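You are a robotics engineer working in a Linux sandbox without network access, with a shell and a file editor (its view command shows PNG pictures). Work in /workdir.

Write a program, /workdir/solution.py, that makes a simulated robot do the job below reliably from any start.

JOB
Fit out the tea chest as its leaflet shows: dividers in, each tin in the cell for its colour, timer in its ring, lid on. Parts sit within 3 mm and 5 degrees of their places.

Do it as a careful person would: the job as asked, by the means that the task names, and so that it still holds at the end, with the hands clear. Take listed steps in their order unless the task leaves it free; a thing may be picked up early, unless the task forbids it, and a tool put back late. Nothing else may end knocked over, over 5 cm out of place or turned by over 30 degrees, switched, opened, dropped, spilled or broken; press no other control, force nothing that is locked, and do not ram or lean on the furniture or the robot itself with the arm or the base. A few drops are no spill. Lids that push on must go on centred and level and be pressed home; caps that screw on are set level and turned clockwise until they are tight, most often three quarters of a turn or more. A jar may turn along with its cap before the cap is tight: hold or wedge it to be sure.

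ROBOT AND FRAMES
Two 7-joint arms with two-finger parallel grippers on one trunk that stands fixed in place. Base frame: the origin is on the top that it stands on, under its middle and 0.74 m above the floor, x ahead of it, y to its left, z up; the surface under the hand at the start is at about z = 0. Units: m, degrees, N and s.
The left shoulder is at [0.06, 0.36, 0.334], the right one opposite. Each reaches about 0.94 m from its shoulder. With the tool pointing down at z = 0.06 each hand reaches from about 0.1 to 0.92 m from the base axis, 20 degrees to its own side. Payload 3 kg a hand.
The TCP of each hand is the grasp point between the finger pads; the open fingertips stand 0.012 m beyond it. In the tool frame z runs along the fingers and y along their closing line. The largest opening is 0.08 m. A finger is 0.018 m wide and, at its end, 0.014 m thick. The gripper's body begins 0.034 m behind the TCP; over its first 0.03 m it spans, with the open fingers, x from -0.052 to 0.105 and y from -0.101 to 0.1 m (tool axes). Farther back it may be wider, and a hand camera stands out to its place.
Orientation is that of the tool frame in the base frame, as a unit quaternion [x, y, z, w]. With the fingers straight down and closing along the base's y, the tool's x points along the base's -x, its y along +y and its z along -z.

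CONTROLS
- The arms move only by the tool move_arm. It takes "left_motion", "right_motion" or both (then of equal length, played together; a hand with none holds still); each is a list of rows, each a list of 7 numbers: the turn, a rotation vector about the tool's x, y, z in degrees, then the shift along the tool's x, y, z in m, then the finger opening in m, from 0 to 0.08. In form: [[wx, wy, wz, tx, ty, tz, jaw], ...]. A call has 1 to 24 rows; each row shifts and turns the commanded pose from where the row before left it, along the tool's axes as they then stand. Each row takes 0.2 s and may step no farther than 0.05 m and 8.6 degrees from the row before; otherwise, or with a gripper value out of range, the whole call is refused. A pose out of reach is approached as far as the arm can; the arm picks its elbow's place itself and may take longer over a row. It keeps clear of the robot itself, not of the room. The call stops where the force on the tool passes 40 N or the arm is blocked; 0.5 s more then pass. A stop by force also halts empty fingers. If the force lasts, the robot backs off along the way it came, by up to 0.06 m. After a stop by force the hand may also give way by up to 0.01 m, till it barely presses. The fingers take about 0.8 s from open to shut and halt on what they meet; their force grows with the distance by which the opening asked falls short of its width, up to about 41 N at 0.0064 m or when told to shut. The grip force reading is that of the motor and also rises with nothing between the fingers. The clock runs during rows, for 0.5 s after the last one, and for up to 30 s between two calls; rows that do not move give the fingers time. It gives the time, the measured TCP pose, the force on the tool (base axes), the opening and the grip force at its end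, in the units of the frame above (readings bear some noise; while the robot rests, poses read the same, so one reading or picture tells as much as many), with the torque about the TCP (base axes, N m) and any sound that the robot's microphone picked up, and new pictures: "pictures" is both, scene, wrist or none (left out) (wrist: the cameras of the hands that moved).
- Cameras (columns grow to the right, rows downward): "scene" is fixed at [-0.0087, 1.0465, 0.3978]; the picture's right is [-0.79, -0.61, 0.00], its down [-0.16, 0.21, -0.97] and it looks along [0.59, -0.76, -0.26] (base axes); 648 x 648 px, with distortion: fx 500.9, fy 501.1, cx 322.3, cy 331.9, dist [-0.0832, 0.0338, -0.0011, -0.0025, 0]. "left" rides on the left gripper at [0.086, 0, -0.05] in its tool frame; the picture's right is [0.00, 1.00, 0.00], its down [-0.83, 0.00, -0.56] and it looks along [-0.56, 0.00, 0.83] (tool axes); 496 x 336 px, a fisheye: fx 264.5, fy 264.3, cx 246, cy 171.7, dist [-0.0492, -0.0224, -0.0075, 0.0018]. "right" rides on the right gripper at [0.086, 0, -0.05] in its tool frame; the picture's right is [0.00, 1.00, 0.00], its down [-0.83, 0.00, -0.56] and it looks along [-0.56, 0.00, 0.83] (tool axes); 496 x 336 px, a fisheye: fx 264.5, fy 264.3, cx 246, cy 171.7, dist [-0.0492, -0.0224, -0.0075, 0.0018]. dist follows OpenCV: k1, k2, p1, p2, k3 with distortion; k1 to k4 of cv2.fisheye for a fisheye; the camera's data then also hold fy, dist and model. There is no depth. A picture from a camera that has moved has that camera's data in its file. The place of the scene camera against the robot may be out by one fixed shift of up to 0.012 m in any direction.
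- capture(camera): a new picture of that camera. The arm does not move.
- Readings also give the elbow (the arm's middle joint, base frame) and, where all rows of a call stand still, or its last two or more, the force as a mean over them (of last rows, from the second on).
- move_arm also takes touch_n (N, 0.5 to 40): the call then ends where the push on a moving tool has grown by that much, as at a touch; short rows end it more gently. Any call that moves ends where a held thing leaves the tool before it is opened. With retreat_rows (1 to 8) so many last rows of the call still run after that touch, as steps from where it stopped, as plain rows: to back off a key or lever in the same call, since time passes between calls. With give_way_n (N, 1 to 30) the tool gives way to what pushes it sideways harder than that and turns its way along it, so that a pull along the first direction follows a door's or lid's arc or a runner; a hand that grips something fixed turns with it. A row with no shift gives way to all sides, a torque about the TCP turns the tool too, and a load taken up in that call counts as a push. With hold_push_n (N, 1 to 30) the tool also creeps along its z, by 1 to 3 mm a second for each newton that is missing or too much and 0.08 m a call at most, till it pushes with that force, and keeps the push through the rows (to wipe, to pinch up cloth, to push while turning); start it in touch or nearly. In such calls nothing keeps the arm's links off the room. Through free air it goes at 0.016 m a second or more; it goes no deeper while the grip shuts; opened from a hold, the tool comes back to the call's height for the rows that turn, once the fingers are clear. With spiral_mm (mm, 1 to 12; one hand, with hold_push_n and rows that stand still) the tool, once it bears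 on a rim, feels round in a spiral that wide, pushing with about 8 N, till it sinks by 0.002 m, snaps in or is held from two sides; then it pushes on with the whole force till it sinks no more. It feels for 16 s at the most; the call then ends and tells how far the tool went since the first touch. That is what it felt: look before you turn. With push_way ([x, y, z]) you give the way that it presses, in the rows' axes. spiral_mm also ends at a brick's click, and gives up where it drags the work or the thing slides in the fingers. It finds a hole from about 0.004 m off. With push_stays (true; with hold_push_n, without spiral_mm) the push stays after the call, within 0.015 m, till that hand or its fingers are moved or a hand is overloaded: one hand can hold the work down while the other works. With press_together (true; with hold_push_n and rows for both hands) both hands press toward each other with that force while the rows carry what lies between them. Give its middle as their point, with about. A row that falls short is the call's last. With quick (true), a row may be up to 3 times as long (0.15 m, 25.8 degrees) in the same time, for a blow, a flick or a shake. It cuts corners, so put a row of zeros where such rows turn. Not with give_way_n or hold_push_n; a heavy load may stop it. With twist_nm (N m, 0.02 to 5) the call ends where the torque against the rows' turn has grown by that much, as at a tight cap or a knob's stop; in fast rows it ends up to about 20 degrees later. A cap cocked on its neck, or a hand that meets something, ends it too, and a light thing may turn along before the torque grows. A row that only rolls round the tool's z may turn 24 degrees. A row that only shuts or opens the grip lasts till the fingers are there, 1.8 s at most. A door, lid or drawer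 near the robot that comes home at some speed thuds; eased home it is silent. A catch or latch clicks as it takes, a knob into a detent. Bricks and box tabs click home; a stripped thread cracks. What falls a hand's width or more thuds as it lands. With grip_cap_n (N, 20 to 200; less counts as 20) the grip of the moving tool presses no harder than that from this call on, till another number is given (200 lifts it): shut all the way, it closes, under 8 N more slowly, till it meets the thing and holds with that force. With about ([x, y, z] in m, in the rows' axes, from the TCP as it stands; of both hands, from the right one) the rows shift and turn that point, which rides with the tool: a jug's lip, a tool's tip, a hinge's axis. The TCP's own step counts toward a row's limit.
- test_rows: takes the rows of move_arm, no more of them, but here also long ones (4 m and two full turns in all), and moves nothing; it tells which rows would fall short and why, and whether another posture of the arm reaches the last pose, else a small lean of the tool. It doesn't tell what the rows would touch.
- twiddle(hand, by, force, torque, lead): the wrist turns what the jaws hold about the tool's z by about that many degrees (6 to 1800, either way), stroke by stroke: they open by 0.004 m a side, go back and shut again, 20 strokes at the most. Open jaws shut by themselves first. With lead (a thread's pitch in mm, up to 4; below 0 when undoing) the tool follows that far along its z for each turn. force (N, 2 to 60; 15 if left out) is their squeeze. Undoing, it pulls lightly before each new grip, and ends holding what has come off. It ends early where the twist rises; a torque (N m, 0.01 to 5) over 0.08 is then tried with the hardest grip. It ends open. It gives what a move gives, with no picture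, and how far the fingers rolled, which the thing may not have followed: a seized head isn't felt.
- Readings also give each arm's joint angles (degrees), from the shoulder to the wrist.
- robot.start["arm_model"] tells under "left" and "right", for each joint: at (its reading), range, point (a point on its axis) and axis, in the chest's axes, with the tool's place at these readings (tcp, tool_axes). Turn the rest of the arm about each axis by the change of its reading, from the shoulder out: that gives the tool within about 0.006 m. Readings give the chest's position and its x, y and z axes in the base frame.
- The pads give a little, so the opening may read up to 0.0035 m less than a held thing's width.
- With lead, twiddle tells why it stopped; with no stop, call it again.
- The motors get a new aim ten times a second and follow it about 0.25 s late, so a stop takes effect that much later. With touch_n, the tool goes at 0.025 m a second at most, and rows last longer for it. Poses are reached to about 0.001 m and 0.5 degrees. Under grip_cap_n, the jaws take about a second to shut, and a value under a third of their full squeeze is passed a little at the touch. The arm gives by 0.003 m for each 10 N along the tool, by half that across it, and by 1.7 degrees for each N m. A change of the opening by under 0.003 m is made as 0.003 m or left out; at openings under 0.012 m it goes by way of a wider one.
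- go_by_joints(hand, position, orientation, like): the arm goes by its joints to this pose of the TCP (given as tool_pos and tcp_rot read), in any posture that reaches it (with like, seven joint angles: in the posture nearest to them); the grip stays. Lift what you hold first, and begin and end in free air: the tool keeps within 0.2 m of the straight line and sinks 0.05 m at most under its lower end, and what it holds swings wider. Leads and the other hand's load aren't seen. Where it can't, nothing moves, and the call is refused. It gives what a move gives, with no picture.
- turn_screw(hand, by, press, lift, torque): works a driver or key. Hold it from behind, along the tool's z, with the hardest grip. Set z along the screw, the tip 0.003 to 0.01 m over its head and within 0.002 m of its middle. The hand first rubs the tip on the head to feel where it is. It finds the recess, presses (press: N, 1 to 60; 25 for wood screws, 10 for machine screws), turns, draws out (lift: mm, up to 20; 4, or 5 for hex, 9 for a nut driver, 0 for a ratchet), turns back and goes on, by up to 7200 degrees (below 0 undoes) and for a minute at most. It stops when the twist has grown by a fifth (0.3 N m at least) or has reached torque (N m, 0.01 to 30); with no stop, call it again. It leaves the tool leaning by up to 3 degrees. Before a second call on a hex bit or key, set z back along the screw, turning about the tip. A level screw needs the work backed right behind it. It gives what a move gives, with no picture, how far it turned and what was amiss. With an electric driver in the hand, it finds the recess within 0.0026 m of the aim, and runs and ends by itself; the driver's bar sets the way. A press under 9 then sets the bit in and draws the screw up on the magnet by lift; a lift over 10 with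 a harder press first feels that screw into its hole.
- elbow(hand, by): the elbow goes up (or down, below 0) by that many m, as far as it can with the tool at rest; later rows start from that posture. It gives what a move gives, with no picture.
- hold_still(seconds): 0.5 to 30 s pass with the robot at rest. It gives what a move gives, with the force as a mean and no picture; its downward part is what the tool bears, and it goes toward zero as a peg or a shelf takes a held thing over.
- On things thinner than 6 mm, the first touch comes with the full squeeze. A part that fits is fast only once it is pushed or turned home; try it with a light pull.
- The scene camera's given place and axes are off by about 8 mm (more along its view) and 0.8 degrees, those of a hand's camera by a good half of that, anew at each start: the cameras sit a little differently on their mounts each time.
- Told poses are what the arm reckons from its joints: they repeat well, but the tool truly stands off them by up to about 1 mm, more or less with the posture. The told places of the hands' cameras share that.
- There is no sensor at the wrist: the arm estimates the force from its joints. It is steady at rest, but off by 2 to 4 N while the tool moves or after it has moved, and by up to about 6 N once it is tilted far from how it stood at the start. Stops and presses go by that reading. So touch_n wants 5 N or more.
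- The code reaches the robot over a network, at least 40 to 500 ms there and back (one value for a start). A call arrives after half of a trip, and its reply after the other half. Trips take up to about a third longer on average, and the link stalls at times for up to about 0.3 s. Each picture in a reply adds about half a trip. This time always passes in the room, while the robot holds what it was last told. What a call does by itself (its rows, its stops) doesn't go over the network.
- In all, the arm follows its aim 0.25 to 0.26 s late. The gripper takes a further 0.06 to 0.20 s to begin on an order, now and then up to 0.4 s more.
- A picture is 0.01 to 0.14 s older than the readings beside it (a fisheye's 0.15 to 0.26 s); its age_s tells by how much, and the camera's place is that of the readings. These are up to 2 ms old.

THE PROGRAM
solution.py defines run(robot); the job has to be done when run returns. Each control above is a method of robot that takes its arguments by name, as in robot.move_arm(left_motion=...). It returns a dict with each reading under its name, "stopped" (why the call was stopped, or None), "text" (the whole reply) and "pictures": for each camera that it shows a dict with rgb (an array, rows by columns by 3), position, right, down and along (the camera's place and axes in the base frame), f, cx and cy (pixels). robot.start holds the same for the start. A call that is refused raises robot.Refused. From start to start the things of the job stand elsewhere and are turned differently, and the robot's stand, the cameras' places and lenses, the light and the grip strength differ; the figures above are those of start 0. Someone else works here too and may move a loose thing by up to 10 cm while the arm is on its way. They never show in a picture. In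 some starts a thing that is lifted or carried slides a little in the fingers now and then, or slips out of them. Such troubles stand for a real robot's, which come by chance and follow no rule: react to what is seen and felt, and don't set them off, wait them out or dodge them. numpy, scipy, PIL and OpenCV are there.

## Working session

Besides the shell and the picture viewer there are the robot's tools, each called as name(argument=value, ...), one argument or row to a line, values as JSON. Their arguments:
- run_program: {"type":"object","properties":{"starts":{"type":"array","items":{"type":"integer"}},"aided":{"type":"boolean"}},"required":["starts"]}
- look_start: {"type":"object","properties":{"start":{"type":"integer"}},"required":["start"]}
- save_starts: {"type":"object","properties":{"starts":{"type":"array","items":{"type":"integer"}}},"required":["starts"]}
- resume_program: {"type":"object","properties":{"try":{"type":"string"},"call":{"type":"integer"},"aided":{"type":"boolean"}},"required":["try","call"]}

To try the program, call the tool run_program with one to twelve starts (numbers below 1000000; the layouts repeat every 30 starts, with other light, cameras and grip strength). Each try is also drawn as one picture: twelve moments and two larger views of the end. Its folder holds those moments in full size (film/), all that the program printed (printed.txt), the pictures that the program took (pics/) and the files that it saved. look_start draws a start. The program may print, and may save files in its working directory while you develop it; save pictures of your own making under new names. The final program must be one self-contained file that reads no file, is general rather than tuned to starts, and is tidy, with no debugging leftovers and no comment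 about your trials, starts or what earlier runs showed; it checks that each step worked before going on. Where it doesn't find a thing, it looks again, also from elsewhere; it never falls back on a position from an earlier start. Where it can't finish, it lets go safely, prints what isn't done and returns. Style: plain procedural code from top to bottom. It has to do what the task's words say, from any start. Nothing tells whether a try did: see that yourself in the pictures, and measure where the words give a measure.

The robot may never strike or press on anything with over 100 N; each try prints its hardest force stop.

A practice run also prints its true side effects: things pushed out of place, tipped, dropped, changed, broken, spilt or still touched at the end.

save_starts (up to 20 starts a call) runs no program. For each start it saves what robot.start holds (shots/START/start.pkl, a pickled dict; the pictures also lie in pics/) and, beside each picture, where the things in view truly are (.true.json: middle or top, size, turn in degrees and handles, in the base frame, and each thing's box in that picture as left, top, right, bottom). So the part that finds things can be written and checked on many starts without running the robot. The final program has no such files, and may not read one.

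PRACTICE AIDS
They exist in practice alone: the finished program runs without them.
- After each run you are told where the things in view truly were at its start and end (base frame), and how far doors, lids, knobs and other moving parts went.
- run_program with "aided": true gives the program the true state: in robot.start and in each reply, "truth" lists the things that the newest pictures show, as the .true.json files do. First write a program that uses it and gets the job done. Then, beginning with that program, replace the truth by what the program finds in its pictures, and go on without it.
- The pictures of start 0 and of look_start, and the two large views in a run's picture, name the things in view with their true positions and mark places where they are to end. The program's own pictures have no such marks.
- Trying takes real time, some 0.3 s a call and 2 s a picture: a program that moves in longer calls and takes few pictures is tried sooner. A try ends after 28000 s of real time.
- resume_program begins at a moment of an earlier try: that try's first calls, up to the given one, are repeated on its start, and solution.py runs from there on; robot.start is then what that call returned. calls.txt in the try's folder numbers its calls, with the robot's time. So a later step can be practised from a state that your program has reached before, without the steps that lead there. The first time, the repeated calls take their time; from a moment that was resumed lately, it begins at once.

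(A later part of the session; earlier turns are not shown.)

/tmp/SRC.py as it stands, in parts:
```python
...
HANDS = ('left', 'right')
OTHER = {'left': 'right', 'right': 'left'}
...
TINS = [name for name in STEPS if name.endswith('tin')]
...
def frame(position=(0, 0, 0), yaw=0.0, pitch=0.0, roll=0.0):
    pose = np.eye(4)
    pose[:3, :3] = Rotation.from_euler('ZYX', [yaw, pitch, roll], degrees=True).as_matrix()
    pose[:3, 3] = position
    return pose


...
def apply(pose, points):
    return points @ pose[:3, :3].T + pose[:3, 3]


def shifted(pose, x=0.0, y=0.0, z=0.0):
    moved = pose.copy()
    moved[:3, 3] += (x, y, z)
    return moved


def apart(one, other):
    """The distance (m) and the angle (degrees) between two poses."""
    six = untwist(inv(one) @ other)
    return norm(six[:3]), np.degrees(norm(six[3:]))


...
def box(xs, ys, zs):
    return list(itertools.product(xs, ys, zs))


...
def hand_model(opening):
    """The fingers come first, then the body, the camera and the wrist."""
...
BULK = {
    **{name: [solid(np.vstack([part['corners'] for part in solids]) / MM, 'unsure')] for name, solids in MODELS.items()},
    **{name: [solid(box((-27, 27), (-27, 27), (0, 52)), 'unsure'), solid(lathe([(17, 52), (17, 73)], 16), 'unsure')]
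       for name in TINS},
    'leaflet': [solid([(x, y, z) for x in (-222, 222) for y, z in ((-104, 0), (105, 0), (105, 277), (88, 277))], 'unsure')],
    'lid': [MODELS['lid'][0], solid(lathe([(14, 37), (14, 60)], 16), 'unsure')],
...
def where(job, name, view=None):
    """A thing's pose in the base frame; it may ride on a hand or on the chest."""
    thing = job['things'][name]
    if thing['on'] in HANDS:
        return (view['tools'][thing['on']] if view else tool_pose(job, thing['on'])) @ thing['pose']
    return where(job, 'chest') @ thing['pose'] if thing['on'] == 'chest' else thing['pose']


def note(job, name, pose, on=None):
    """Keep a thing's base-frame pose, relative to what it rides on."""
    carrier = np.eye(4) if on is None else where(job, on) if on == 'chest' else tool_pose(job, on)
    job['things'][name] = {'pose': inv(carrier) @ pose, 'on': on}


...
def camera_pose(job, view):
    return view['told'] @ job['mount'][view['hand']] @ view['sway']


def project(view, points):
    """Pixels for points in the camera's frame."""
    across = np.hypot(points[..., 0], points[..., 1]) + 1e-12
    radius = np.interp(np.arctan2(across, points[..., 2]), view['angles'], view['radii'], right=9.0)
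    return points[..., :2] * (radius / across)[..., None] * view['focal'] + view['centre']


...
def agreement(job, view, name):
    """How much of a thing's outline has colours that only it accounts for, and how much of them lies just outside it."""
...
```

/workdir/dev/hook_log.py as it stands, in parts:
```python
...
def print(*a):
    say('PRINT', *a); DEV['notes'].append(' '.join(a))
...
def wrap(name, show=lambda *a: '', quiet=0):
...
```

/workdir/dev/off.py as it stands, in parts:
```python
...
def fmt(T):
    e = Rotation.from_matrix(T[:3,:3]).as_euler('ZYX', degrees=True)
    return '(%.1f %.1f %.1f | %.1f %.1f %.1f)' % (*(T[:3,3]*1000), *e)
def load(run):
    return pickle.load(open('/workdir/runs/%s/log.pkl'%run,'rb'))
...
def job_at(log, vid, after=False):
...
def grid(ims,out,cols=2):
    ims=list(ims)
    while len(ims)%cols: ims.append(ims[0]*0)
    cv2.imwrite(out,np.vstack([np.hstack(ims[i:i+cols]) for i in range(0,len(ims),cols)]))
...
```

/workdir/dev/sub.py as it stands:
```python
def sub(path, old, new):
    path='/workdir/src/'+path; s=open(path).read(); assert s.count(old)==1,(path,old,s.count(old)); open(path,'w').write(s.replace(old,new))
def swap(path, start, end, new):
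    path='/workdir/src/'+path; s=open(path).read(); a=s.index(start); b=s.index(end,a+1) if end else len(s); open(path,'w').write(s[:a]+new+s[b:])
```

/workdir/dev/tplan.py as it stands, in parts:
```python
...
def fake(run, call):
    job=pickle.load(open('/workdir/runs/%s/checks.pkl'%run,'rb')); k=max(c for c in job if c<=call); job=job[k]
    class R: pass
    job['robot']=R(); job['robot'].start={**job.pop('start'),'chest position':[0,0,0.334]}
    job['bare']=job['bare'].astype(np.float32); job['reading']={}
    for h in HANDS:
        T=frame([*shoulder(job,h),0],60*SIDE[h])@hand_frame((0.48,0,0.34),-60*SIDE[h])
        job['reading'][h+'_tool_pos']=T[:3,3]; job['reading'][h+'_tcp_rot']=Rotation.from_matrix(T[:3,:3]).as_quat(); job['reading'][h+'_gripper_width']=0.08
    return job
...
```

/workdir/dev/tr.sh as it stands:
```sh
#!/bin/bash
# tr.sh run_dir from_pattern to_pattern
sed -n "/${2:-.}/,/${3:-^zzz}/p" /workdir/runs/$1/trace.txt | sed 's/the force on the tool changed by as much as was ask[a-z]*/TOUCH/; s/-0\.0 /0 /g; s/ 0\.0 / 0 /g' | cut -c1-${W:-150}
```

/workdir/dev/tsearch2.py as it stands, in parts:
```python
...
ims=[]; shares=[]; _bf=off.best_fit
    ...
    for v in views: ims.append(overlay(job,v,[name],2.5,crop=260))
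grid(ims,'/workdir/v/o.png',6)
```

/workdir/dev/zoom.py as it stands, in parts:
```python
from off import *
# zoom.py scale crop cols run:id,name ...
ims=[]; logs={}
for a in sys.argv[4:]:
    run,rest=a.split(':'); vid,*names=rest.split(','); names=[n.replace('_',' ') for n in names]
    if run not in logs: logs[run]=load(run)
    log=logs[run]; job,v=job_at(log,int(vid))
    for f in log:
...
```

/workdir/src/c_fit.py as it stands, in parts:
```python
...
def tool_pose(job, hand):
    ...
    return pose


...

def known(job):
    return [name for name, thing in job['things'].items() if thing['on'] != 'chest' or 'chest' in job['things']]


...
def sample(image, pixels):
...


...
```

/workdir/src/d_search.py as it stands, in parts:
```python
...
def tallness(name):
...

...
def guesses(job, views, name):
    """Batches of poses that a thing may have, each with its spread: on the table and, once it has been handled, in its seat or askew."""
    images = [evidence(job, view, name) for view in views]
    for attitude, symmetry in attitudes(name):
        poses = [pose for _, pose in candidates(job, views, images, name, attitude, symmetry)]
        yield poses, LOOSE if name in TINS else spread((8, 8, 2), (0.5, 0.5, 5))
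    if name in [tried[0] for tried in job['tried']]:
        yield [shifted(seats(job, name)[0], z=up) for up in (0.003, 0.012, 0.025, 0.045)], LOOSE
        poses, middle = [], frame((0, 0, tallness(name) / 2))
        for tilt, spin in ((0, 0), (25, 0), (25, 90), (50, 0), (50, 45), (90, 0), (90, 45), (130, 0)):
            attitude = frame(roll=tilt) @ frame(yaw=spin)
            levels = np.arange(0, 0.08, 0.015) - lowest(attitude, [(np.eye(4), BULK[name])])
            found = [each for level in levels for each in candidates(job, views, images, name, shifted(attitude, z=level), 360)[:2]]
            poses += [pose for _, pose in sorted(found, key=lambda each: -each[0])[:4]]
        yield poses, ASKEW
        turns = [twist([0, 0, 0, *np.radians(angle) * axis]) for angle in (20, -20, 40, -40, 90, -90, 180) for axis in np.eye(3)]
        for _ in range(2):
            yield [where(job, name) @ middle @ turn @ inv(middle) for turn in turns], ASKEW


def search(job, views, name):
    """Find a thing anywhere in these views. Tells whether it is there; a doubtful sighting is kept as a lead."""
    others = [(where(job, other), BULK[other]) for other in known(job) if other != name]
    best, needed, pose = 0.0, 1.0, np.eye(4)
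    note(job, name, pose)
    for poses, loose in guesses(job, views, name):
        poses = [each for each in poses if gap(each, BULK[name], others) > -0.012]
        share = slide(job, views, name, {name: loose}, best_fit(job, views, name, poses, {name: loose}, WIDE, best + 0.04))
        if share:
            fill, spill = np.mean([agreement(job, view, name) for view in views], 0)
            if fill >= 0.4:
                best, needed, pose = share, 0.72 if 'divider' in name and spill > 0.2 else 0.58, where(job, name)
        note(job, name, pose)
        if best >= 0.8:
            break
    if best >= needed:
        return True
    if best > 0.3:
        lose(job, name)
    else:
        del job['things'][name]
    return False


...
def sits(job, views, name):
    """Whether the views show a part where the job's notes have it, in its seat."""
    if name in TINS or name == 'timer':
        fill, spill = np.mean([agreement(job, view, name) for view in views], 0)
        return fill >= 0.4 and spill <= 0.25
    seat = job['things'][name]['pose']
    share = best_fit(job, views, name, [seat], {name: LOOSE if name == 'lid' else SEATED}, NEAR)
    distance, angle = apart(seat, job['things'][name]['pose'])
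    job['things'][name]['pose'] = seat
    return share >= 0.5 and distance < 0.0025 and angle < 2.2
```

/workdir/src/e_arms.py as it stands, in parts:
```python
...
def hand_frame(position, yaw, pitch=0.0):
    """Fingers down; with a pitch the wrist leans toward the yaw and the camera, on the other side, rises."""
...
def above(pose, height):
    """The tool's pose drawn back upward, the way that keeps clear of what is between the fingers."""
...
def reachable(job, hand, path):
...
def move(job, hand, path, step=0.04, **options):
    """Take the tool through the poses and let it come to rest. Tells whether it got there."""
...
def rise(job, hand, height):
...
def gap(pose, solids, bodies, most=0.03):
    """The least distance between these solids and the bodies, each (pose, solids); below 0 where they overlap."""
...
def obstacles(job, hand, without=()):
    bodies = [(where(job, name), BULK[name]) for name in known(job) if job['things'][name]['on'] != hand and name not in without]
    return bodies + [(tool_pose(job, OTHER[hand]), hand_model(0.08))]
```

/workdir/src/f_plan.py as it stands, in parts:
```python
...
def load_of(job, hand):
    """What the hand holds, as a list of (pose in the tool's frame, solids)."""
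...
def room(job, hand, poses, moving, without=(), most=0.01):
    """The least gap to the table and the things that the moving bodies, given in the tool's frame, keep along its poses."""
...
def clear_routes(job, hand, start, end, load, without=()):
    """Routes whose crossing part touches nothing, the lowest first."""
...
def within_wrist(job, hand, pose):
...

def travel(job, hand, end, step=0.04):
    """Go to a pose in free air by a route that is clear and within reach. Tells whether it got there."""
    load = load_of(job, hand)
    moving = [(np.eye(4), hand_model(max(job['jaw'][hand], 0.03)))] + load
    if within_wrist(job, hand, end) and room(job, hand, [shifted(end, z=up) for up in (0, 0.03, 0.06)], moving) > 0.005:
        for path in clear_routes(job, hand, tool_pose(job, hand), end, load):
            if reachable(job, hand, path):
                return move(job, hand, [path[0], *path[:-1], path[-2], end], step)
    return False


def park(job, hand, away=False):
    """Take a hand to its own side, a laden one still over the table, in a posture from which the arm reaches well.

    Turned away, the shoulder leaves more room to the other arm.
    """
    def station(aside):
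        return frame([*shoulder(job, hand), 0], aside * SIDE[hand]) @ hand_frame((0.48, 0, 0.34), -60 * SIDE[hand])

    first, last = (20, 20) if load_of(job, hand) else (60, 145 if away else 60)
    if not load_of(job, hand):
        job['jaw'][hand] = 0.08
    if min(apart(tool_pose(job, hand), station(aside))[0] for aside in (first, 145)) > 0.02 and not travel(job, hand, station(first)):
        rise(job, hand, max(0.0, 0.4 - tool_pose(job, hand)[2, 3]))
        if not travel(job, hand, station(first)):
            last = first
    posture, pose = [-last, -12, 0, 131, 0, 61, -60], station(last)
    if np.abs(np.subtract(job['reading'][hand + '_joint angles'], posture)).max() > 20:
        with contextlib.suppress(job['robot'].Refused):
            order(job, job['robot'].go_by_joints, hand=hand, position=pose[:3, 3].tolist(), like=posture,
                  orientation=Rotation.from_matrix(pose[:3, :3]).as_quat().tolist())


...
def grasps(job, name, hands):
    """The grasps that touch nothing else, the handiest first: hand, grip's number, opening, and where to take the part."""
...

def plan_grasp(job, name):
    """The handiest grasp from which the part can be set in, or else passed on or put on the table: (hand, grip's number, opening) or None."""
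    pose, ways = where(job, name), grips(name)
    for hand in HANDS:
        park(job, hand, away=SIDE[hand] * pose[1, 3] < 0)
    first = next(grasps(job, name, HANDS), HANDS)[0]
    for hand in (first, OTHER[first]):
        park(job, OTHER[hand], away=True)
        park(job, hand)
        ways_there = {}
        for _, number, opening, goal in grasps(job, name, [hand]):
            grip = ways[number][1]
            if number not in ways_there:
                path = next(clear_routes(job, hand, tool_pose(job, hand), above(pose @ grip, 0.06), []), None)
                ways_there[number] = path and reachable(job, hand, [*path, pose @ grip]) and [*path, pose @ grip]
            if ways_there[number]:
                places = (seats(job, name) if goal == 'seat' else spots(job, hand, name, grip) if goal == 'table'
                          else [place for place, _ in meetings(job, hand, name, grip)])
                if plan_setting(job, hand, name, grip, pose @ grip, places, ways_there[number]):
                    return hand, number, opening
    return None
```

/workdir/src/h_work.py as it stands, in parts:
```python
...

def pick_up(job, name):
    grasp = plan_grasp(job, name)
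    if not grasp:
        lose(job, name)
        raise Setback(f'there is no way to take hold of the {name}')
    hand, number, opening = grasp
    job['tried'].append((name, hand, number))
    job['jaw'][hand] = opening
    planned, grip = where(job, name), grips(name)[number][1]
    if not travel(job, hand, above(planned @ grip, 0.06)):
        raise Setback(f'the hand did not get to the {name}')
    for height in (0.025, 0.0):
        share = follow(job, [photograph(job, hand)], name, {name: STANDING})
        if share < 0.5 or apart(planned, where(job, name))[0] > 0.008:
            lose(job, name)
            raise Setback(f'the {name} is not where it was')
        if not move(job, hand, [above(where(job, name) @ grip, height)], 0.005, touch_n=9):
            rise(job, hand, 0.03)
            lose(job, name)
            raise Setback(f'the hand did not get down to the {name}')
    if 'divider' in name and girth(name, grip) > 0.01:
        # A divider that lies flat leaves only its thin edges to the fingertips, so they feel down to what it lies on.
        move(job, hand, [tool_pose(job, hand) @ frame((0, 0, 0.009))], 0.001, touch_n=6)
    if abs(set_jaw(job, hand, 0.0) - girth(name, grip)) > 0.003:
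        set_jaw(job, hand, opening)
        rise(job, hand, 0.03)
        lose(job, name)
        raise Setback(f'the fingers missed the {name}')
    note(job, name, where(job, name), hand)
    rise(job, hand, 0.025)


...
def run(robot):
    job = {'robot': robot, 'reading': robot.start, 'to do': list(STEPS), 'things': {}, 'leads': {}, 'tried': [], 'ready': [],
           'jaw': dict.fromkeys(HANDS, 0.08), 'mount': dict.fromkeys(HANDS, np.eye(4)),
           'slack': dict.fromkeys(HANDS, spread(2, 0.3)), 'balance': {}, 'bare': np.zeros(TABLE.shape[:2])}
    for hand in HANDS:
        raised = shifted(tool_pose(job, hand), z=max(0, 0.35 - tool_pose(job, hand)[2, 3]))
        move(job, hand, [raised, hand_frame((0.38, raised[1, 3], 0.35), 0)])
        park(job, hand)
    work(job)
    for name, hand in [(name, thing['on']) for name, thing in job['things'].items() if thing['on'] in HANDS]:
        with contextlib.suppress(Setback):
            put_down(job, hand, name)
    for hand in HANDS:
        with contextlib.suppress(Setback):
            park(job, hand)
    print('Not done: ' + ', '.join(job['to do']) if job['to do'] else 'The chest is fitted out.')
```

```bash
cd /workdir; f() { grep -B$3 -m1 "$2" runs/024_start$1/trace.txt | grep -v "agreement\|joints" | sed 's/; the commanded pose now lies on the row.s line, as fa//' | cut -c1-140; echo; }; f 69 "hand did not get to" 6; f 66 "hand did not get to" 5; f 68 "did not go down" 22; f 69 "long divider did not go down" 22; f 69 "timer did not go down" 20; f 70 "not seen well" 16; dev/tr.sh 024_start73 'SAB timer' | grep "search\|agreement" | head -24
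```

```text
326  search [320, 323, 326] green tin 0.82 (589.4 445.6 25.1 | -75.2 0.3 73.2)
326  - pick_up
335  plan_grasp left #326 cramp 0 s0 [15. 62.  1.] open 0.072
335  travel FAILED left (591.9 445.9 97.6 | -164.8 -61.8 179.4)
335  PRINT green tin: the hand did not get to the green tin

417  search [411, 414, 417] blue tin 0.91 (610.3 425.8 27.1 | -39.3 0.3 90.4)
417  - pick_up
423  plan_grasp left #162 cramp 0 s0 [ 51. -14.   0.] open 0.052
423  travel FAILED left (566.1 371.2 91.5 | -129.4 14.4 179.6)
423  PRINT blue tin: the hand did not get to the blue tin

310  - lower
311  lower (-0.1 30.5 11.5 | -0.1 0.0 0.0) F [1.5, -0.1, -0.5]
313  - check
316  fit [316] chest 0.83 d(-0.0 -0.0 0.3 | -0.0 0.0 0.0)
316 > blue tin 0 t=656 real 1029
316  - pick_up
321  plan_grasp left #5 cramp 0 s0 [-4.  9. -1.] open 0.052
324  fit [324] blue tin 0.93 d(-0.4 0.2 -0.2 | 1.2 -0.1 0.1)
326  fit [326] blue tin 0.78 d(0.0 0.2 -0.3 | 0.1 -0.0 0.0)
328  set_jaw 0.0331
330  - line_up
333  fit [333] chest 0.85 d(-0.2 -0.9 -0.5 | -0.0 0.1 0.1)
333  fit [333] blue tin 0.88 d(-0.9 0.6 -0.2 | -0.1 -0.1 -0.1)
337  fit [337] chest 0.97 d(-0.3 0.3 -0.1 | 0.0 0.0 -0.1)
337  fit [337] blue tin 0.94 d(0.8 0.0 0.0 | 0.1 -0.6 -0.1)
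339  settle (60.4 29.8 65.2 | 90.1 -0.1 -0.0)
339  - lower
340  !! left  TOUCH  [1.1, 1.1, 1.3] [0.3956, 0.014, 0.0879] 0.0328
340  move short left by (1.0 -0.2 -5.5 | -0.2 0.0 0.0) (60.1 29.9 15.6 | 90.2 -0.1 -0.0)
341  !! left  TOUCH  [1.5, 0.6, 2.5] [0.3956, 0.0139, 0.0879] 0.0328
341  move short left by (0.9 -0.2 -5.5 | 0.0 0.0 -0.0) (60.2 29.9 15.6 | 90.1 -0.1 -0.0)
342  PRINT blue tin: the blue tin did not go down

 87  search [81, 84, 87] timer 0.66 (372.2 -300.8 2.5 | 0.5 -0.0 -0.0)
 87  - pick_up
 91  plan_grasp right #6 cramp 0 s40 [102.  32.   0.] open 0.022
 95  fit [95] long divider 0.74 d(0.0 1.0 0.1 | 0.1 -0.0 -0.0)
 97  fit [97] long divider 0.72 d(-0.0 0.0 0.3 | -0.0 -0.0 0.0)
 99  set_jaw 0.0036
101  - line_up
112  watch 109 (1.1 -0.1 0.2 | 0.1 -0.0 0.0)
112  fit [105, 109] chest 0.92 d(0.0 0.1 -1.1 | 0.0 -0.0 0.0)
112  fit [105, 109] long divider 0.82 d(-0.5 0.6 -1.6 | 0.0 -0.0 0.0)
116  fit [116] chest 0.96 d(0.1 -0.6 0.2 | -0.0 0.0 0.2)
125  settle (-0.2 0.6 66.0 | 179.7 0.2 -0.3)
125  - lower
132  !! right  TOUCH  [-2.2, 1.1, -0.8] [0.3474, 0.2088, 0.09] 0.0036
132  move short right by (16.3 -0.0 -27.4 | 0.1 0.1 0.2) (-0.9 0.6 42.0 | 179.8 0.3 -0.6)
133  !! right  TOUCH  [-1.6, 0.8, 2.4] [0.3474, 0.2075, 0.0688] 0.0036
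133  move short right by (6.1 0.1 -8.8 | 0.0 0.3 0.1) (0.6 0.4 20.9 | 179.7 0.5 -0.4)
134  !! right  TOUCH  [-1.4, 1.3, 1.2] [0.3474, 0.2074, 0.0688] 0.0036
134  move short right by (6.2 0.1 -8.7 | -0.1 0.2 -0.1) (0.6 0.2 20.9 | 179.7 0.4 -0.2)
135  PRINT long divider: the long divider did not go down

716  search [710, 713, 716] timer 0.76 (332.1 36.9 19.3 | 33.6 24.0 -22.3)
716  - pick_up
722  plan_grasp left #726 cramp 0 s3 [-99.  28.  -3.] open 0.044
726  fit [726] timer 0.41 d(0.8 -0.9 -0.0 | 3.5 -1.4 -1.7)
726  REFIT [726] timer 0.55 d(-2.4 -0.9 -1.5 | -1.7 0.7 0.8)
728  fit [728] timer 0.66 d(0.3 -0.4 -0.1 | 0.3 -0.2 -0.1)
730  set_jaw 0.0248
732  - line_up
735  fit [735] chest 0.96 d(0.4 -0.8 0.8 | -0.0 -0.1 -0.1)
735  fit [735] timer 0.86 d(-0.3 -0.1 0.4 | 0.0 -0.1 0.0)
739  fit [739] chest 0.96 d(-0.0 0.1 0.1 | -0.0 0.0 0.0)
741  settle (124.1 0.2 26.9 | 119.8 -0.1 -0.1)
741  - lower
745  !! left  TOUCH  [1.8, -0.3, 0.7] [0.3352, 0.0395, 0.0871] 0.0248
745  move short left by (8.4 0.5 -4.6 | -0.0 0.0 -0.0) (124.1 0.8 19.6 | 119.8 -0.1 -0.1)
746  PRINT timer: the timer did not go down

563  fit [563] timer 0.83 d(-0.0 -0.0 0.3 | -0.1 0.1 -0.1)
565  set_jaw 0.0248
567  fit [567] timer 0.63 d(0.4 0.2 1.1 | 0.0 -0.4 0.0)
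567  REFIT [567] timer 0.76 d(0.6 0.6 2.5 | 0.1 -3.5 0.3)
576  fit [575, 576] timer 0.00 d(0.0 0.0 0.0 | -0.0 0.0 -0.0)
578  set_jaw 0.0248
580  hand_over True (-0.0 3.3 66.4 | 0.4 -9.7 179.6)
583  travel FAILED left (300.0 775.7 340.0 | 180.0 0.0 180.0)
584  !! left None {'left hand out of reach, approached as far as the arm can': 'row 23 (row 23: joint 5, 6 at its end (1 is at the shoulder)
584  move short left by (13.4 -0.4 12.2 | -0.2 -0.0 -0.5) 
587  travel FAILED left (300.0 775.7 340.0 | 180.0 0.0 180.0)
589  - line_up
592  fit [592] chest 0.83 d(-0.7 -0.4 -0.6 | -0.2 0.4 -0.1)
592  fit [592] timer 0.36 d(0.1 0.4 -1.2 | 0.0 1.0 0.0)
592  PRINT timer: the timer is not seen well in the fingers

563  agreement [557] timer fill 0.00 spill 0.15
563  agreement [560] timer fill 0.08 spill 0.05
563  agreement [563] timer fill 0.07 spill 0.08
563  agreement [557] timer fill 0.00 spill 0.11
563  agreement [560] timer fill 0.04 spill 0.03
563  agreement [563] timer fill 0.02 spill 0.16
563  agreement [557] timer fill 0.03 spill 0.14
563  agreement [560] timer fill 0.07 spill 0.07
563  agreement [563] timer fill 0.17 spill 0.12
563  agreement [557] timer fill 0.00 spill 0.01
563  agreement [560] timer fill 0.00 spill 0.02
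563  agreement [563] timer fill 0.01 spill 0.02
563  agreement [557] timer fill 0.00 spill 0.04
563  agreement [560] timer fill 0.00 spill 0.04
563  agreement [563] timer fill 0.00 spill 0.03
563  search [557, 560, 563] timer 0.39 NO
578  agreement [572] timer fill 0.03 spill 0.24
578  agreement [575] timer fill 0.01 spill 0.04
578  agreement [578] timer fill 0.06 spill 0.02
578  agreement [572] timer fill 0.18 spill 0.11
578  agreement [575] timer fill 0.06 spill 0.02
578  agreement [578] timer fill 0.09 spill 0.05
578  agreement [572] timer fill 0.01 spill 0.03
578  agreement [575] timer fill 0.00 spill 0.05
```

```bash
cd /workdir/dev; cat > crop.py <<'E'
from off import *
# crop.py run x y z size scale ids...
run=sys.argv[1]; p=np.array([*map(float,sys.argv[2:5]),1]); size=int(sys.argv[5]); sc=float(sys.argv[6]); log=load(run); ims=[]
for vid in sys.argv[7:]:
    job,v=job_at(log,int(vid)); c=project(v,(inv(camera_pose(job,v))@p)[:3])
    im=cv2.resize(cv2.getRectSubPix(np.clip(v['rgb'][...,::-1],0,255).astype(np.uint8),(size,size),(float(c[0]),float(c[1]))),None,fx=sc,fy=sc,interpolation=cv2.INTER_CUBIC)
    im=np.ascontiguousarray(im[::-1,::-1]); cv2.putText(im,vid,(5,15),0,0.5,(0,255,255),1); ims.append(im)
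grid(ims,'/workdir/v/o.png',3)
E
python crop.py 024_start73 0.301 -0.185 0.026 110 2.4 557 560 563; grep "search.*timer" ../runs/024_start73/trace.txt | cut -c1-100; cat tsearch2.py
```

```text
 75  search [69, 72, 75] timer 0.84 (318.3 -480.7 2.9 | -0.1 0.0 0.0)
563  search [557, 560, 563] timer 0.39 NO
578  search [572, 575, 578] timer 0.40 NO
587  search [581, 584, 587] timer 0.32 NO
602  search [596, 599, 602] timer 0.36 NO
626  search [614] timer 0.00 NO
646  search [634, 646] timer 0.52 NO
660  search [654, 657, 660] timer 0.70 NO
673  search [667, 670, 673] timer 0.14 NO
697  search [688] timer 0.00 NO
706  search [700, 703, 706] timer 0.00 NO
716  search [710, 713, 716] timer 0.37 NO
726  search [720, 723, 726] timer 0.21 NO
741  search [735, 738, 741] timer 0.32 NO
761  search [749, 761] timer 0.58 NO
770  search [764, 767, 770] timer 0.00 NO
783  search [777, 780, 783] timer 0.75 NO
797  search [791, 794, 797] timer 0.28 NO
821  search [812] timer 0.00 NO
849  search [837] timer 0.00 NO
import off
from off import *
# tsearch2.py run:id,id,id:name ...
ims=[]; shares=[]; _bf=off.best_fit
def bf(*a,**k):
    r=_bf(*a,**k); shares.append((round(r,2),fmt(a[0]['things'][a[2]]['pose'])) if r else 0); return r
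off.best_fit=bf
for a in sys.argv[1:]:
    run,ids,name=a.split(':'); name=name.replace('_',' '); log=load(run); ids=[int(i) for i in ids.split(',')]
    job,_=job_at(log,ids[0]); job['tried']=[(name,)]; views=[job_at(log,i)[1] for i in ids]; job['things'].pop(name,None); shares.clear()
    t=time.time(); ok=search(job,views,name)
    truth=[t_ for v in views for t_ in v['truth'] if name.split()[0] in t_['name']][0]; c=[truth[k] for k in truth if k in('middle','centre','position','pos','center')]
    print(a,ok,shares,'%.0fs'%(time.time()-t), c or list(truth))
    if not ok: note(job,name,frame(np.array(c[0])-(0,0,0.035)))
    for v in views: ims.append(overlay(job,v,[name],2.5,crop=260))
grid(ims,'/workdir/v/o.png',6)
```

View /workdir/v/o.png

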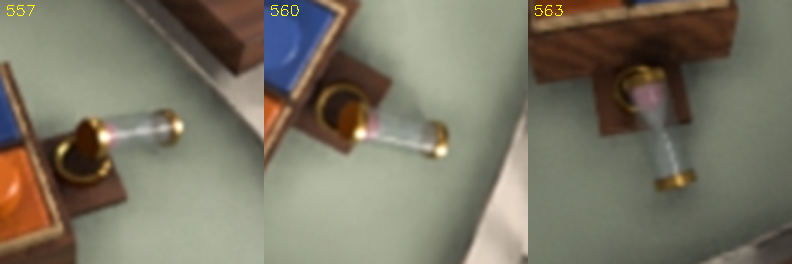

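```bash
cd /workdir/dev; python - <<'E'
from sub import *
sub('d_search.py',"((0, 0), (25, 0), (25, 90), (50, 0), (50, 45), (90, 0), (90, 45), (130, 0))","((0, 0), (25, 0), (25, 90), (50, 0), (50, 45), (70, 0), (90, 0), (90, 45), (110, 0), (130, 0))")
E
python tsearch2.py 024_start73:557,560,563:timer 024_start73:572,575,578:timer 2>&1 | cut -c1-600
```

```text
024_start73:557,560,563:timer False [(np.float64(0.3), '(303.9 -143.3 2.1 | 0.0 0.0 -0.0)'), 0, (np.float64(0.2), '(297.9 -147.4 10.0 | -89.9 -1.7 -1.5)'), (np.float64(0.41), '(299.8 -107.2 64.2 | -4.7 3.4 128.7)'), (np.float64(0.56), '(9.2 0.7 -9.8 | 41.3 17.4 12.1)'), (np.float64(0.56), '(9.2 0.7 -9.8 | 41.3 17.4 12.1)')] 34s [[0.301, -0.185, 0.026]]
024_start73:572,575,578:timer False [0, 0, (np.float64(0.07), '(294.2 -153.0 15.3 | -89.7 3.8 2.5)'), (np.float64(0.7), '(296.9 -153.2 41.2 | 7.2 -4.1 115.3)'), (np.float64(0.4), '(5.9 35.8 38.9 | 12.7 0.1 85.9)'), (np.float64(0.4), '(5.9 35.8 38.9 | 12.7 0.1 85.9)')] 33s [[0.301, -0.185, 0.026]]
```

View /workdir/v/o.png

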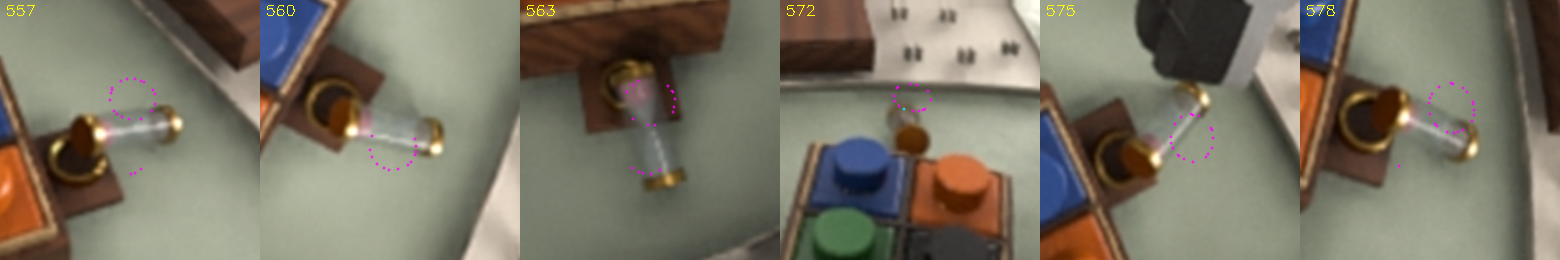

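```bash
cd /workdir/dev; python - <<'E'
from sub import *
sub('d_search.py',"            if fill >= 0.4:\n","            if fill >= (0.22 if name == 'timer' else 0.4):\n")
sub('d_search.py',"        note(job, name, pose)\n        if best >= 0.8:","        if best:\n            note(job, name, pose)\n        if best >= 0.8:")
E
cat > tsearch3.py <<'E'
import off
from off import *
ims=[]; shares=[]; _ag=off.agreement
def ag(job,view,name):
    r=_ag(job,view,name); shares.append('%.2f'%r[0]); return r
off.agreement=ag; _bf=off.best_fit
def bf(*a,**k):
    r=_bf(*a,**k); shares.append('\n   %.2f %s'%(r,fmt(a[0]['things'][a[2]]['pose'])) if r else '-'); return r
off.best_fit=bf
for a in sys.argv[1:]:
    run,ids,name=a.split(':'); name=name.replace('_',' '); log=load(run); ids=[int(i) for i in ids.split(',')]
    job,_=job_at(log,ids[0]); job['tried']=[(name,)]; views=[job_at(log,i)[1] for i in ids]; job['things'].pop(name,None); shares.clear()
    t=time.time(); ok=search(job,views,name); print(a,ok,'%.0fs'%(time.time()-t),*shares)
E
python tsearch3.py 024_start73:557,560,563:timer 024_start73:572,575,578:timer  024_start73:581,584,587:timer 024_start73:710,713,716:timer
```

```text
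024_start73:557,560,563:timer False 34s 
   0.30 (303.9 -143.3 2.1 | 0.0 0.0 -0.0) 0.00 0.08 0.07 - 
   0.20 (297.9 -147.4 10.0 | -89.9 -1.7 -1.5) 0.01 0.06 0.06 
   0.41 (299.8 -107.2 64.2 | -4.7 3.4 128.7) 0.03 0.09 0.10 
   0.56 (293.6 -157.7 17.0 | 173.9 -3.5 46.7) 0.03 0.06 0.15 
   0.52 (297.8 -160.7 8.7 | -170.0 -16.4 44.9) 0.03 0.10 0.22
024_start73:572,575,578:timer False 32s - - 
   0.07 (294.2 -153.0 15.3 | -89.7 3.8 2.5) 0.01 0.01 0.05 
   0.70 (296.9 -153.2 41.2 | 7.2 -4.1 115.3) 0.21 0.05 0.11 
   0.81 (296.8 -153.2 41.2 | -92.5 -64.2 -169.3) 0.21 0.05 0.11 
   0.82 (296.8 -153.1 40.7 | -91.4 -64.7 -170.3) 0.21 0.05 0.11
024_start73:581,584,587:timer False 33s - - 
   0.14 (297.8 -150.2 36.3 | -89.8 1.4 -2.3) 0.16 0.04 0.08 
   0.63 (297.2 -152.9 40.3 | 11.6 5.9 114.8) 0.23 0.08 0.11 
   0.73 (296.9 -153.0 41.3 | 114.5 63.6 -166.1) 0.23 0.08 0.11 
   0.72 (296.8 -153.0 40.8 | 147.2 54.9 -137.8) 0.23 0.08 0.11
024_start73:710,713,716:timer False 34s - - 
   0.12 (295.5 -153.0 15.8 | -89.7 3.6 1.1) 0.02 0.01 0.03 
   0.75 (296.8 -153.3 41.1 | 8.1 -2.0 115.4) 0.21 0.06 0.14 
   0.78 (297.0 -153.1 41.2 | -12.3 -37.3 122.6) 0.21 0.06 0.14 
   0.78 (296.7 -153.2 41.2 | -12.8 -38.4 123.0) 0.21 0.06 0.14
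```

```bash
cd /workdir/dev; python - <<'E'
from sub import *
swap('d_search.py',"            if fill >= (0.22","        if best:\n","""            if fill >= (0.1 if name == 'timer' else 0.4):
                doubtful = fill < 0.4 or 'divider' in name and spill > 0.2
                best, needed, pose = share, 0.72 if doubtful else 0.58, where(job, name)
""")
E
python tsearch3.py 024_start73:557,560,563:timer 024_start73:572,575,578:timer  024_start73:581,584,587:timer | grep start; grep -n "fit.*timer" ../runs/024_start67/trace.txt | tail -12 | cut -c1-90;  python zoom.py 2 260 4 024_start67:665,timer 024_start67:667,timer 024_start67:690,timer 024_start72:630,timer 024_start66:764,timer 024_start66:766,timer 024_start65:507,black_tin 024_start71:481,orange_tin
```

```text
024_start73:557,560,563:timer False 35s 
024_start73:572,575,578:timer True 31s - - 
024_start73:581,584,587:timer True 32s - - 
336:690  fit [690] timer 0.49 d(-0.6 0.2 -0.7 | 0.1 1.1 -0.0)
355:716  fit [716] timer 0.54 d(-0.7 0.8 -0.2 | -0.0 0.2 0.1)
356:718  fit [718] timer 0.56 d(-0.2 0.1 -0.1 | -0.0 0.2 0.2)
376:738  fit [738] timer 0.47 d(-3.2 1.2 0.8 | 0.3 2.9 1.0)
393:765  fit [765] timer 0.48 d(0.4 0.9 1.1 | 0.0 0.5 -0.1)
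409:790  fit [790] timer 0.58 d(0.5 -0.7 -0.3 | 0.0 -0.1 -0.1)
410:792  fit [792] timer 0.57 d(0.2 -0.1 -0.2 | 0.0 0.1 0.1)
427:813  fit [813] timer 0.47 d(-1.7 -0.2 0.6 | 0.1 1.5 0.0)
444:842  fit [842] timer 0.63 d(-0.3 -0.3 0.2 | 0.0 0.4 0.0)
445:844  fit [844] timer 0.66 d(-0.1 0.3 0.2 | 0.0 0.0 -0.0)
462:866  fit [866] timer 0.45 d(-1.9 1.9 0.8 | 0.1 1.4 1.4)
464:868  fit [868] timer 0.44 d(0.1 0.6 -0.4 | 0.1 1.0 1.0)
```

View /workdir/v/o.png

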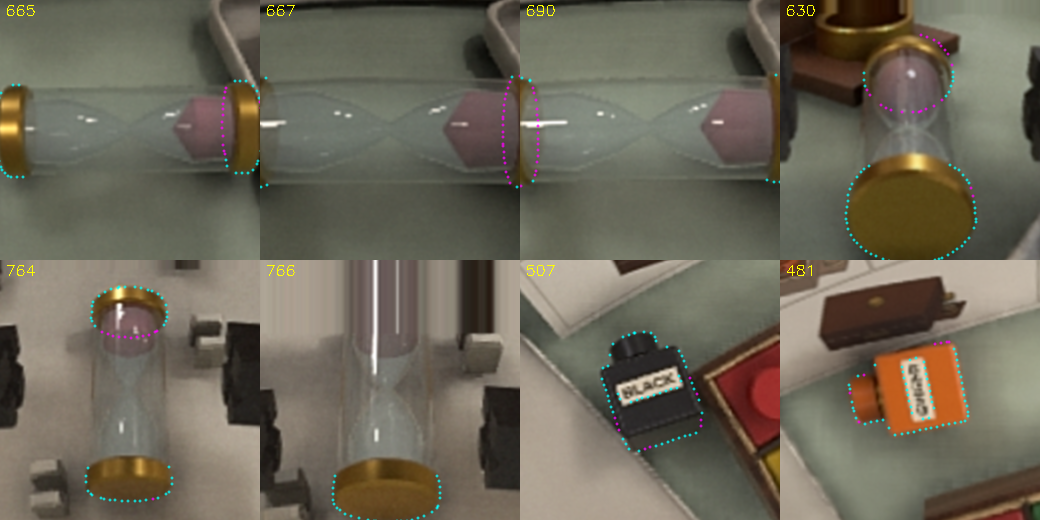

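```bash
cd /workdir/dev; cp -r ../src src_024; python - <<'E'
from sub import *
# timer's foot
sub('d_search.py',"""    if best >= needed:
        return True
""","""    if best >= needed:
        if name == 'timer':
            # Its edges are alike either way round; the sand tells which end is its foot.
            note(job, name, max((pose, pose @ frame((0, 0, tallness(name)), roll=180)), key=lambda each: sand_at_foot(job, views, each)))
        return True
""")
sub('d_search.py',"def search(job, views, name):",'''def sand_at_foot(job, views, pose):
    points = apply(pose, np.array(box((-0.003, 0.003), (-0.003, 0.003), (0.012, 0.017))))
    seen = sum(sample(view['odds']['sand'], project(view, apply(inv(camera_pose(job, view)), points))).mean() for view in views)
    return seen / len(views) + 0.05 * pose[2, 2]


def search(job, views, name):''')
# routes
swap('f_plan.py',"def travel(","def park(",'''def way_to(job, hand, end, beyond=()):
    """A clear route to a pose in free air, within reach and with the poses beyond it; or None."""
    load = load_of(job, hand)
    moving = [(np.eye(4), hand_model(max(job['jaw'][hand], 0.03)))] + load
    if within_wrist(job, hand, end) and room(job, hand, [shifted(end, z=up) for up in (0, 0.03, 0.06)], moving) > 0.005:
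        for path in clear_routes(job, hand, tool_pose(job, hand), end, load):
            if reachable(job, hand, [*path, *beyond]):
                return [*path, *beyond]
    return None


def travel(job, hand, end, step=0.04):
    """Go to a pose in free air. Tells whether it got there."""
    path = way_to(job, hand, end)
    return bool(path) and move(job, hand, [path[0], *path[:-1], path[-2], end], step)


''')
swap('f_plan.py',"                path = next(clear_routes(job, hand, tool_pose(job, hand), above","            if ways_there[number]:","""                job['jaw'][hand] = opening
                ways_there[number] = way_to(job, hand, above(pose @ grip, 0.06), [pose @ grip])
""")
swap('f_plan.py',"def plan_grasp(job, name):","def plan_grasp(job, name):"[:0]+'    """The handiest grasp from which','''def pushes(job, hand, name):
    """Ways to push a part into the open with shut fingers, the best first: the tool's poses at the start and at the end."""
    pose, fingers = where(job, name), [(np.eye(4), hand_model(0.0))]
    points = apply(pose, np.vstack([part['wire'] for part in BULK[name]]))
    others = [(where(job, other), BULK[other]) for other in known(job) if other != name]
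    ways = {bearing: frame(yaw=bearing)[:3, 0] for bearing in range(0, 360, 15)}
    gaps = {bearing: [gap(shifted(pose, *way * far), BULK[name], others, 0.06) for far in (0, 0.015, 0.035, 0.06)]
            for bearing, way in ways.items()}
    for bearing in sorted(ways, key=lambda bearing: -gaps[bearing][-1]):
        if min(gaps[bearing]) > min(gaps[bearing][0], 0.002) - 0.002:
            for pitch, under, yaw in itertools.product((0, 20, 40), (0.02, 0.01), (0, 90, 180, 270)):
                level = max(0.004, points[:, 2].max() - under)
                offsets = points[points[:, 2] > level] - points.mean(0)
                place = points.mean(0) + ways[bearing] * ((offsets @ ways[bearing]).min(initial=0) - 0.025)
                start = hand_frame((*place[:2], level + 0.013), bearing + yaw, pitch)
                along = [shifted(start, *ways[bearing] * far) for far in (0.02, 0.045, 0.07)]
                if (room(job, hand, [shifted(start, z=up) for up in (0, 0.02, 0.04)], fingers) > 0.003
                        and room(job, hand, along, fingers, [name]) > 0.003):
                    yield start, along[-1]


def plan_grasp(job, name):
''')
sub('e_arms.py',"    return bodies + [(tool_pose(job, OTHER[hand]), hand_model(0.08))]","    return bodies + job['bumps'] + [(tool_pose(job, OTHER[hand]), hand_model(0.08))]")
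sub('h_work.py',"'tried': [], 'ready': [],","'tried': [], 'bumps': [], 'ready': [],")
sub('h_work.py',"def pick_up(job, name):\n    grasp = plan_grasp(job, name)\n    if not grasp:\n",'''def push_clear(job, name):
    """Push a fallen part that lies too close to others a little way into the open."""
    hand = 'left' if where(job, name)[1, 3] > 0 else 'right'
    park(job, OTHER[hand], away=True)
    park(job, hand)
    job['jaw'][hand] = 0.0
    for start, end in itertools.islice(pushes(job, hand, name), 40):
        if way_to(job, hand, shifted(start, z=0.06), [start, end]) and travel(job, hand, shifted(start, z=0.06)):
            if not move(job, hand, [start, start, end], 0.004, touch_n=8):
                note_bump(job, hand)
            rise(job, hand, 0.05)
            break
    job['jaw'][hand] = 0.08


def note_bump(job, hand):
    """The fingertips have met something that is not among the things, such as a tray's rim: keep off that place."""
    tips = hand_model(job['reading'][hand + '_gripper_width'])[0:4:2]
    job['bumps'].append((tool_pose(job, hand) @ frame((0, 0, 0.022)), tips))


def pick_up(job, name):
    grasp = plan_grasp(job, name)
    if not grasp:
        job['bumps'] = job['bumps'][-1:]
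        if handled(job, name):
            push_clear(job, name)
''')
sub('h_work.py',"""        if not move(job, hand, [above(where(job, name) @ grip, height)], 0.005, touch_n=9):
            rise(job, hand, 0.03)
""","""        end = above(where(job, name) @ grip, height)
        if not move(job, hand, [end], 0.005, touch_n=9) and apart(end, tool_pose(job, hand))[0] > 0.0025:
            note_bump(job, hand)
            move(job, hand, [above(tool_pose(job, hand), 0.03)], 0.008)
""")
sub('h_work.py',"""    note(job, name, where(job, name), hand)
    rise(job, hand, 0.025)
""","""    job['bumps'] = []
    note(job, name, where(job, name), hand)
    rise(job, hand, 0.025)
""")
sub('d_search.py',"    if name in [tried[0] for tried in job['tried']]:","    if handled(job, name):")
sub('c_fit.py',"def known(job):","""def handled(job, name):
    return any(tried[0] == name for tried in job['tried'])


def known(job):""")
E
sed -i "s/job\['bare'\]=job\['bare'\].astype(np.float32);/job['bare']=job['bare'].astype(np.float32); job.setdefault('bumps',[]);/" tplan.py
cat > /tmp/t.py <<'E'
import sys; sys.path.insert(0,'/workdir/dev')
import off
from tplan import *
for a in ('024_start65:511:black tin','024_start71:486:orange tin','023_start57:186:blue tin','023_start53:405:timer'):
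    run,call,name=a.split(':'); job=fake(run,int(call)); t=time.time(); print(a,fmt(where(job,name)))
    for s,e in itertools.islice(pushes(job,'left',name),3):
        p=where(job,name); d=(e-s)[:3,3]; note(job,name,shifted(p,*d*5/7)); g=next(grasps(job,name,HANDS),None); note(job,name,p)
        print('  ',fmt(s),d.round(3),g,'%.0fs'%(time.time()-t))
E
python /tmp/t.py;  python tsearch3.py 024_start67:641,644,647:timer 024_start66:706,709,712:timer | cut -c1-100
```

```text
024_start65:511:black tin (384.8 125.3 41.8 | 79.0 -0.0 109.8)
   (453.7 68.7 60.3 | -150.0 0.0 -180.0) [-0.035  0.061  0.   ] ('left', 311, 0.072, 'seat') 0s
   (446.4 81.3 70.3 | -150.0 0.0 -180.0) [-0.035  0.061  0.   ] ('left', 311, 0.072, 'seat') 0s
   (446.4 81.3 70.3 | -60.0 -20.0 180.0) [-0.035  0.061  0.   ] ('left', 311, 0.072, 'seat') 1s
024_start71:486:orange tin (443.9 219.5 26.4 | 174.0 0.2 89.7)
   (468.3 190.0 56.9 | 15.0 -40.0 180.0) [-0.018  0.068  0.   ] ('left', 589, 0.08, 'seat') 1s
   (448.6 317.0 56.9 | 180.0 0.0 180.0) [ 0.   -0.07  0.  ] None 11s
   (448.6 317.0 56.9 | -0.0 -20.0 180.0) [ 0.   -0.07  0.  ] None 20s
023_start57:186:blue tin (453.4 -0.6 27.1 | 167.1 -0.6 90.9)
   (463.2 -31.3 57.3 | 180.0 0.0 180.0) [0.   0.07 0.  ] ('left', 589, 0.08, 'seat') 1s
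023_start53:405:timer (313.5 -229.1 13.1 | 143.9 36.0 67.8)
   (375.5 -170.0 49.5 | -60.0 0.0 180.0) [-0.061 -0.035  0.   ] ('right', 763, 0.044, 'seat') 0s
   (377.7 -168.7 39.5 | 120.0 -20.0 180.0) [-0.061 -0.035  0.   ] ('right', 763, 0.044, 'seat') 1s
   (375.5 -170.0 49.5 | 30.0 -20.0 180.0) [-0.061 -0.035  0.   ] ('right', 763, 0.044, 'seat') 1s
024_start67:641,644,647:timer True 30s 
   0.15 (427.0 -212.3 2.4 | -0.2 0.0 0.0) 0.10 0.36 0.22 
   0.79 (423.6 -153.8 13.5 | 0.2 -0.0 90.1) 0.47 0.53 0.52 - - - -
024_start66:706,709,712:timer True 1s 
   0.16 (209.3 -274.3 2.2 | -0.0 0.0 0.0) 0.14 0.06 0.16 
   0.87 (203.4 -269.9 15.8 | 95.3 -0.0 89.9) 0.43 0.46 0.49
```

```bash
cd /workdir/dev; cat > /tmp/t.py <<'E'
import sys,re; sys.path.insert(0,'/workdir/dev')
from off import *
for d in sorted(glob.glob('/workdir/runs/02[34]_start*')):
    run=d.split('/')[-1]; log=load(run); n=0
    for f in log:
        if f[0]=='fit' and f[4]==['timer'] and 'timer' in f[2] and len(f[1])==3 and n<3:
            job,_=job_at(log,f[1][0][0]); job['things']=f[2]
            if f[2]['timer']['on']: continue
            views=[]
            for i,sw in f[1]: v=job_at(log,i)[1]; v['sway']=sw; views.append(v)
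            p=where(job,'timer'); n+=1
            print(run,f[1][0][0],'axis z %.1f'%p[2,2],'%.2f %.2f'%(sand_at_foot(job,views,p),sand_at_foot(job,views,p@frame((0,0,0.07),roll=180))),end=' | ')
    print()
E
python /tmp/t.py | sed 's/02._start//g'
```

```text
53 149 axis z 1.0 0.63 -0.05 | 53 399 axis z 0.3 0.45 -0.01 | 53 425 axis z 0.4 0.55 -0.02 | 
54 70 axis z 1.0 0.60 -0.05 | 54 300 axis z 0.0 0.00 0.27 | 54 317 axis z 0.0 0.31 0.00 | 
56 70 axis z 1.0 0.75 -0.05 | 
57 69 axis z 1.0 0.80 -0.05 | 
59 70 axis z 1.0 0.79 -0.05 | 
64 83 axis z 1.0 0.76 -0.05 | 64 543 axis z 1.0 0.86 -0.05 | 
65 143 axis z 1.0 0.74 -0.05 | 
66 70 axis z 1.0 0.71 -0.05 | 66 142 axis z 1.0 0.64 -0.05 | 66 706 axis z 0.0 0.00 0.35 | 
67 69 axis z 1.0 0.73 -0.05 | 67 641 axis z -0.0 0.00 0.37 | 67 672 axis z 0.1 0.28 -0.00 | 
68 70 axis z 1.0 0.60 -0.05 | 68 530 axis z 0.0 0.00 0.25 | 
69 81 axis z 1.0 0.70 -0.05 | 69 710 axis z 0.8 0.41 -0.04 | 
70 72 axis z 1.0 0.78 -0.05 | 70 530 axis z -0.7 -0.04 0.25 | 
71 73 axis z 1.0 0.82 -0.05 | 
72 72 axis z 1.0 0.79 -0.05 | 72 605 axis z 0.0 0.00 0.32 | 72 635 axis z 0.0 0.42 0.00 | 
73 69 axis z 1.0 0.84 -0.05 | 
```

```bash
cd /workdir/dev; cat > /tmp/t.py <<'E'
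import sys,re; sys.path.insert(0,'/workdir/dev')
from off import *
for d in sorted(glob.glob('/workdir/runs/02[14]_start*')):
    run=d.split('/')[-1]; log=load(run); out=[]
    for e in log:
        if e[0]=='view' and e[2].get('timer',{}).get('on')=='chest' and e[2].get('lid',{}).get('on') is None and len(out)<1:
            job,v=job_at(log,e[1]['id'],True); p=where(job,'timer')
            out.append('%.2f %.2f fill %.2f'%(sand_at_foot(job,[v],p),sand_at_foot(job,[v],p@frame((0,0,0.07),roll=180)),agreement(job,v,'timer')[0]))
    if out: print(run,*out)
E
python /tmp/t.py
```

```text
021_start43 0.66 -0.05 fill 0.52
021_start44 0.63 -0.05 fill 0.51
021_start45 0.64 -0.05 fill 0.51
021_start46 0.58 -0.05 fill 0.49
021_start47 0.28 -0.05 fill 0.42
021_start49 0.39 -0.05 fill 0.47
021_start52 0.67 -0.05 fill 0.56
024_start64 0.50 -0.05 fill 0.51
024_start68 0.06 -0.05 fill 0.43
024_start69 0.50 -0.05 fill 0.50
024_start70 0.05 -0.05 fill 0.33
```

```bash
cd /workdir/dev; python - <<'E'
from sub import *
sub('d_search.py',"        return fill >= 0.4 and spill <= 0.25\n","        return spill <= 0.25 and (fill >= 0.4 if name in TINS else fill >= 0.3 and sand_at_foot(job, views, where(job, name)) >= 0.12)\n")
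E
cat >> hook_log.py <<'E'
wrap('push_clear', lambda job, out, name: name)
wrap('note_bump', lambda job, out, hand: fmt(tool_pose(job, hand)))
E
cd ..; dev/build.sh dev/hook_log.py dev/h_sab2.py
```

```text
1583 lines
```

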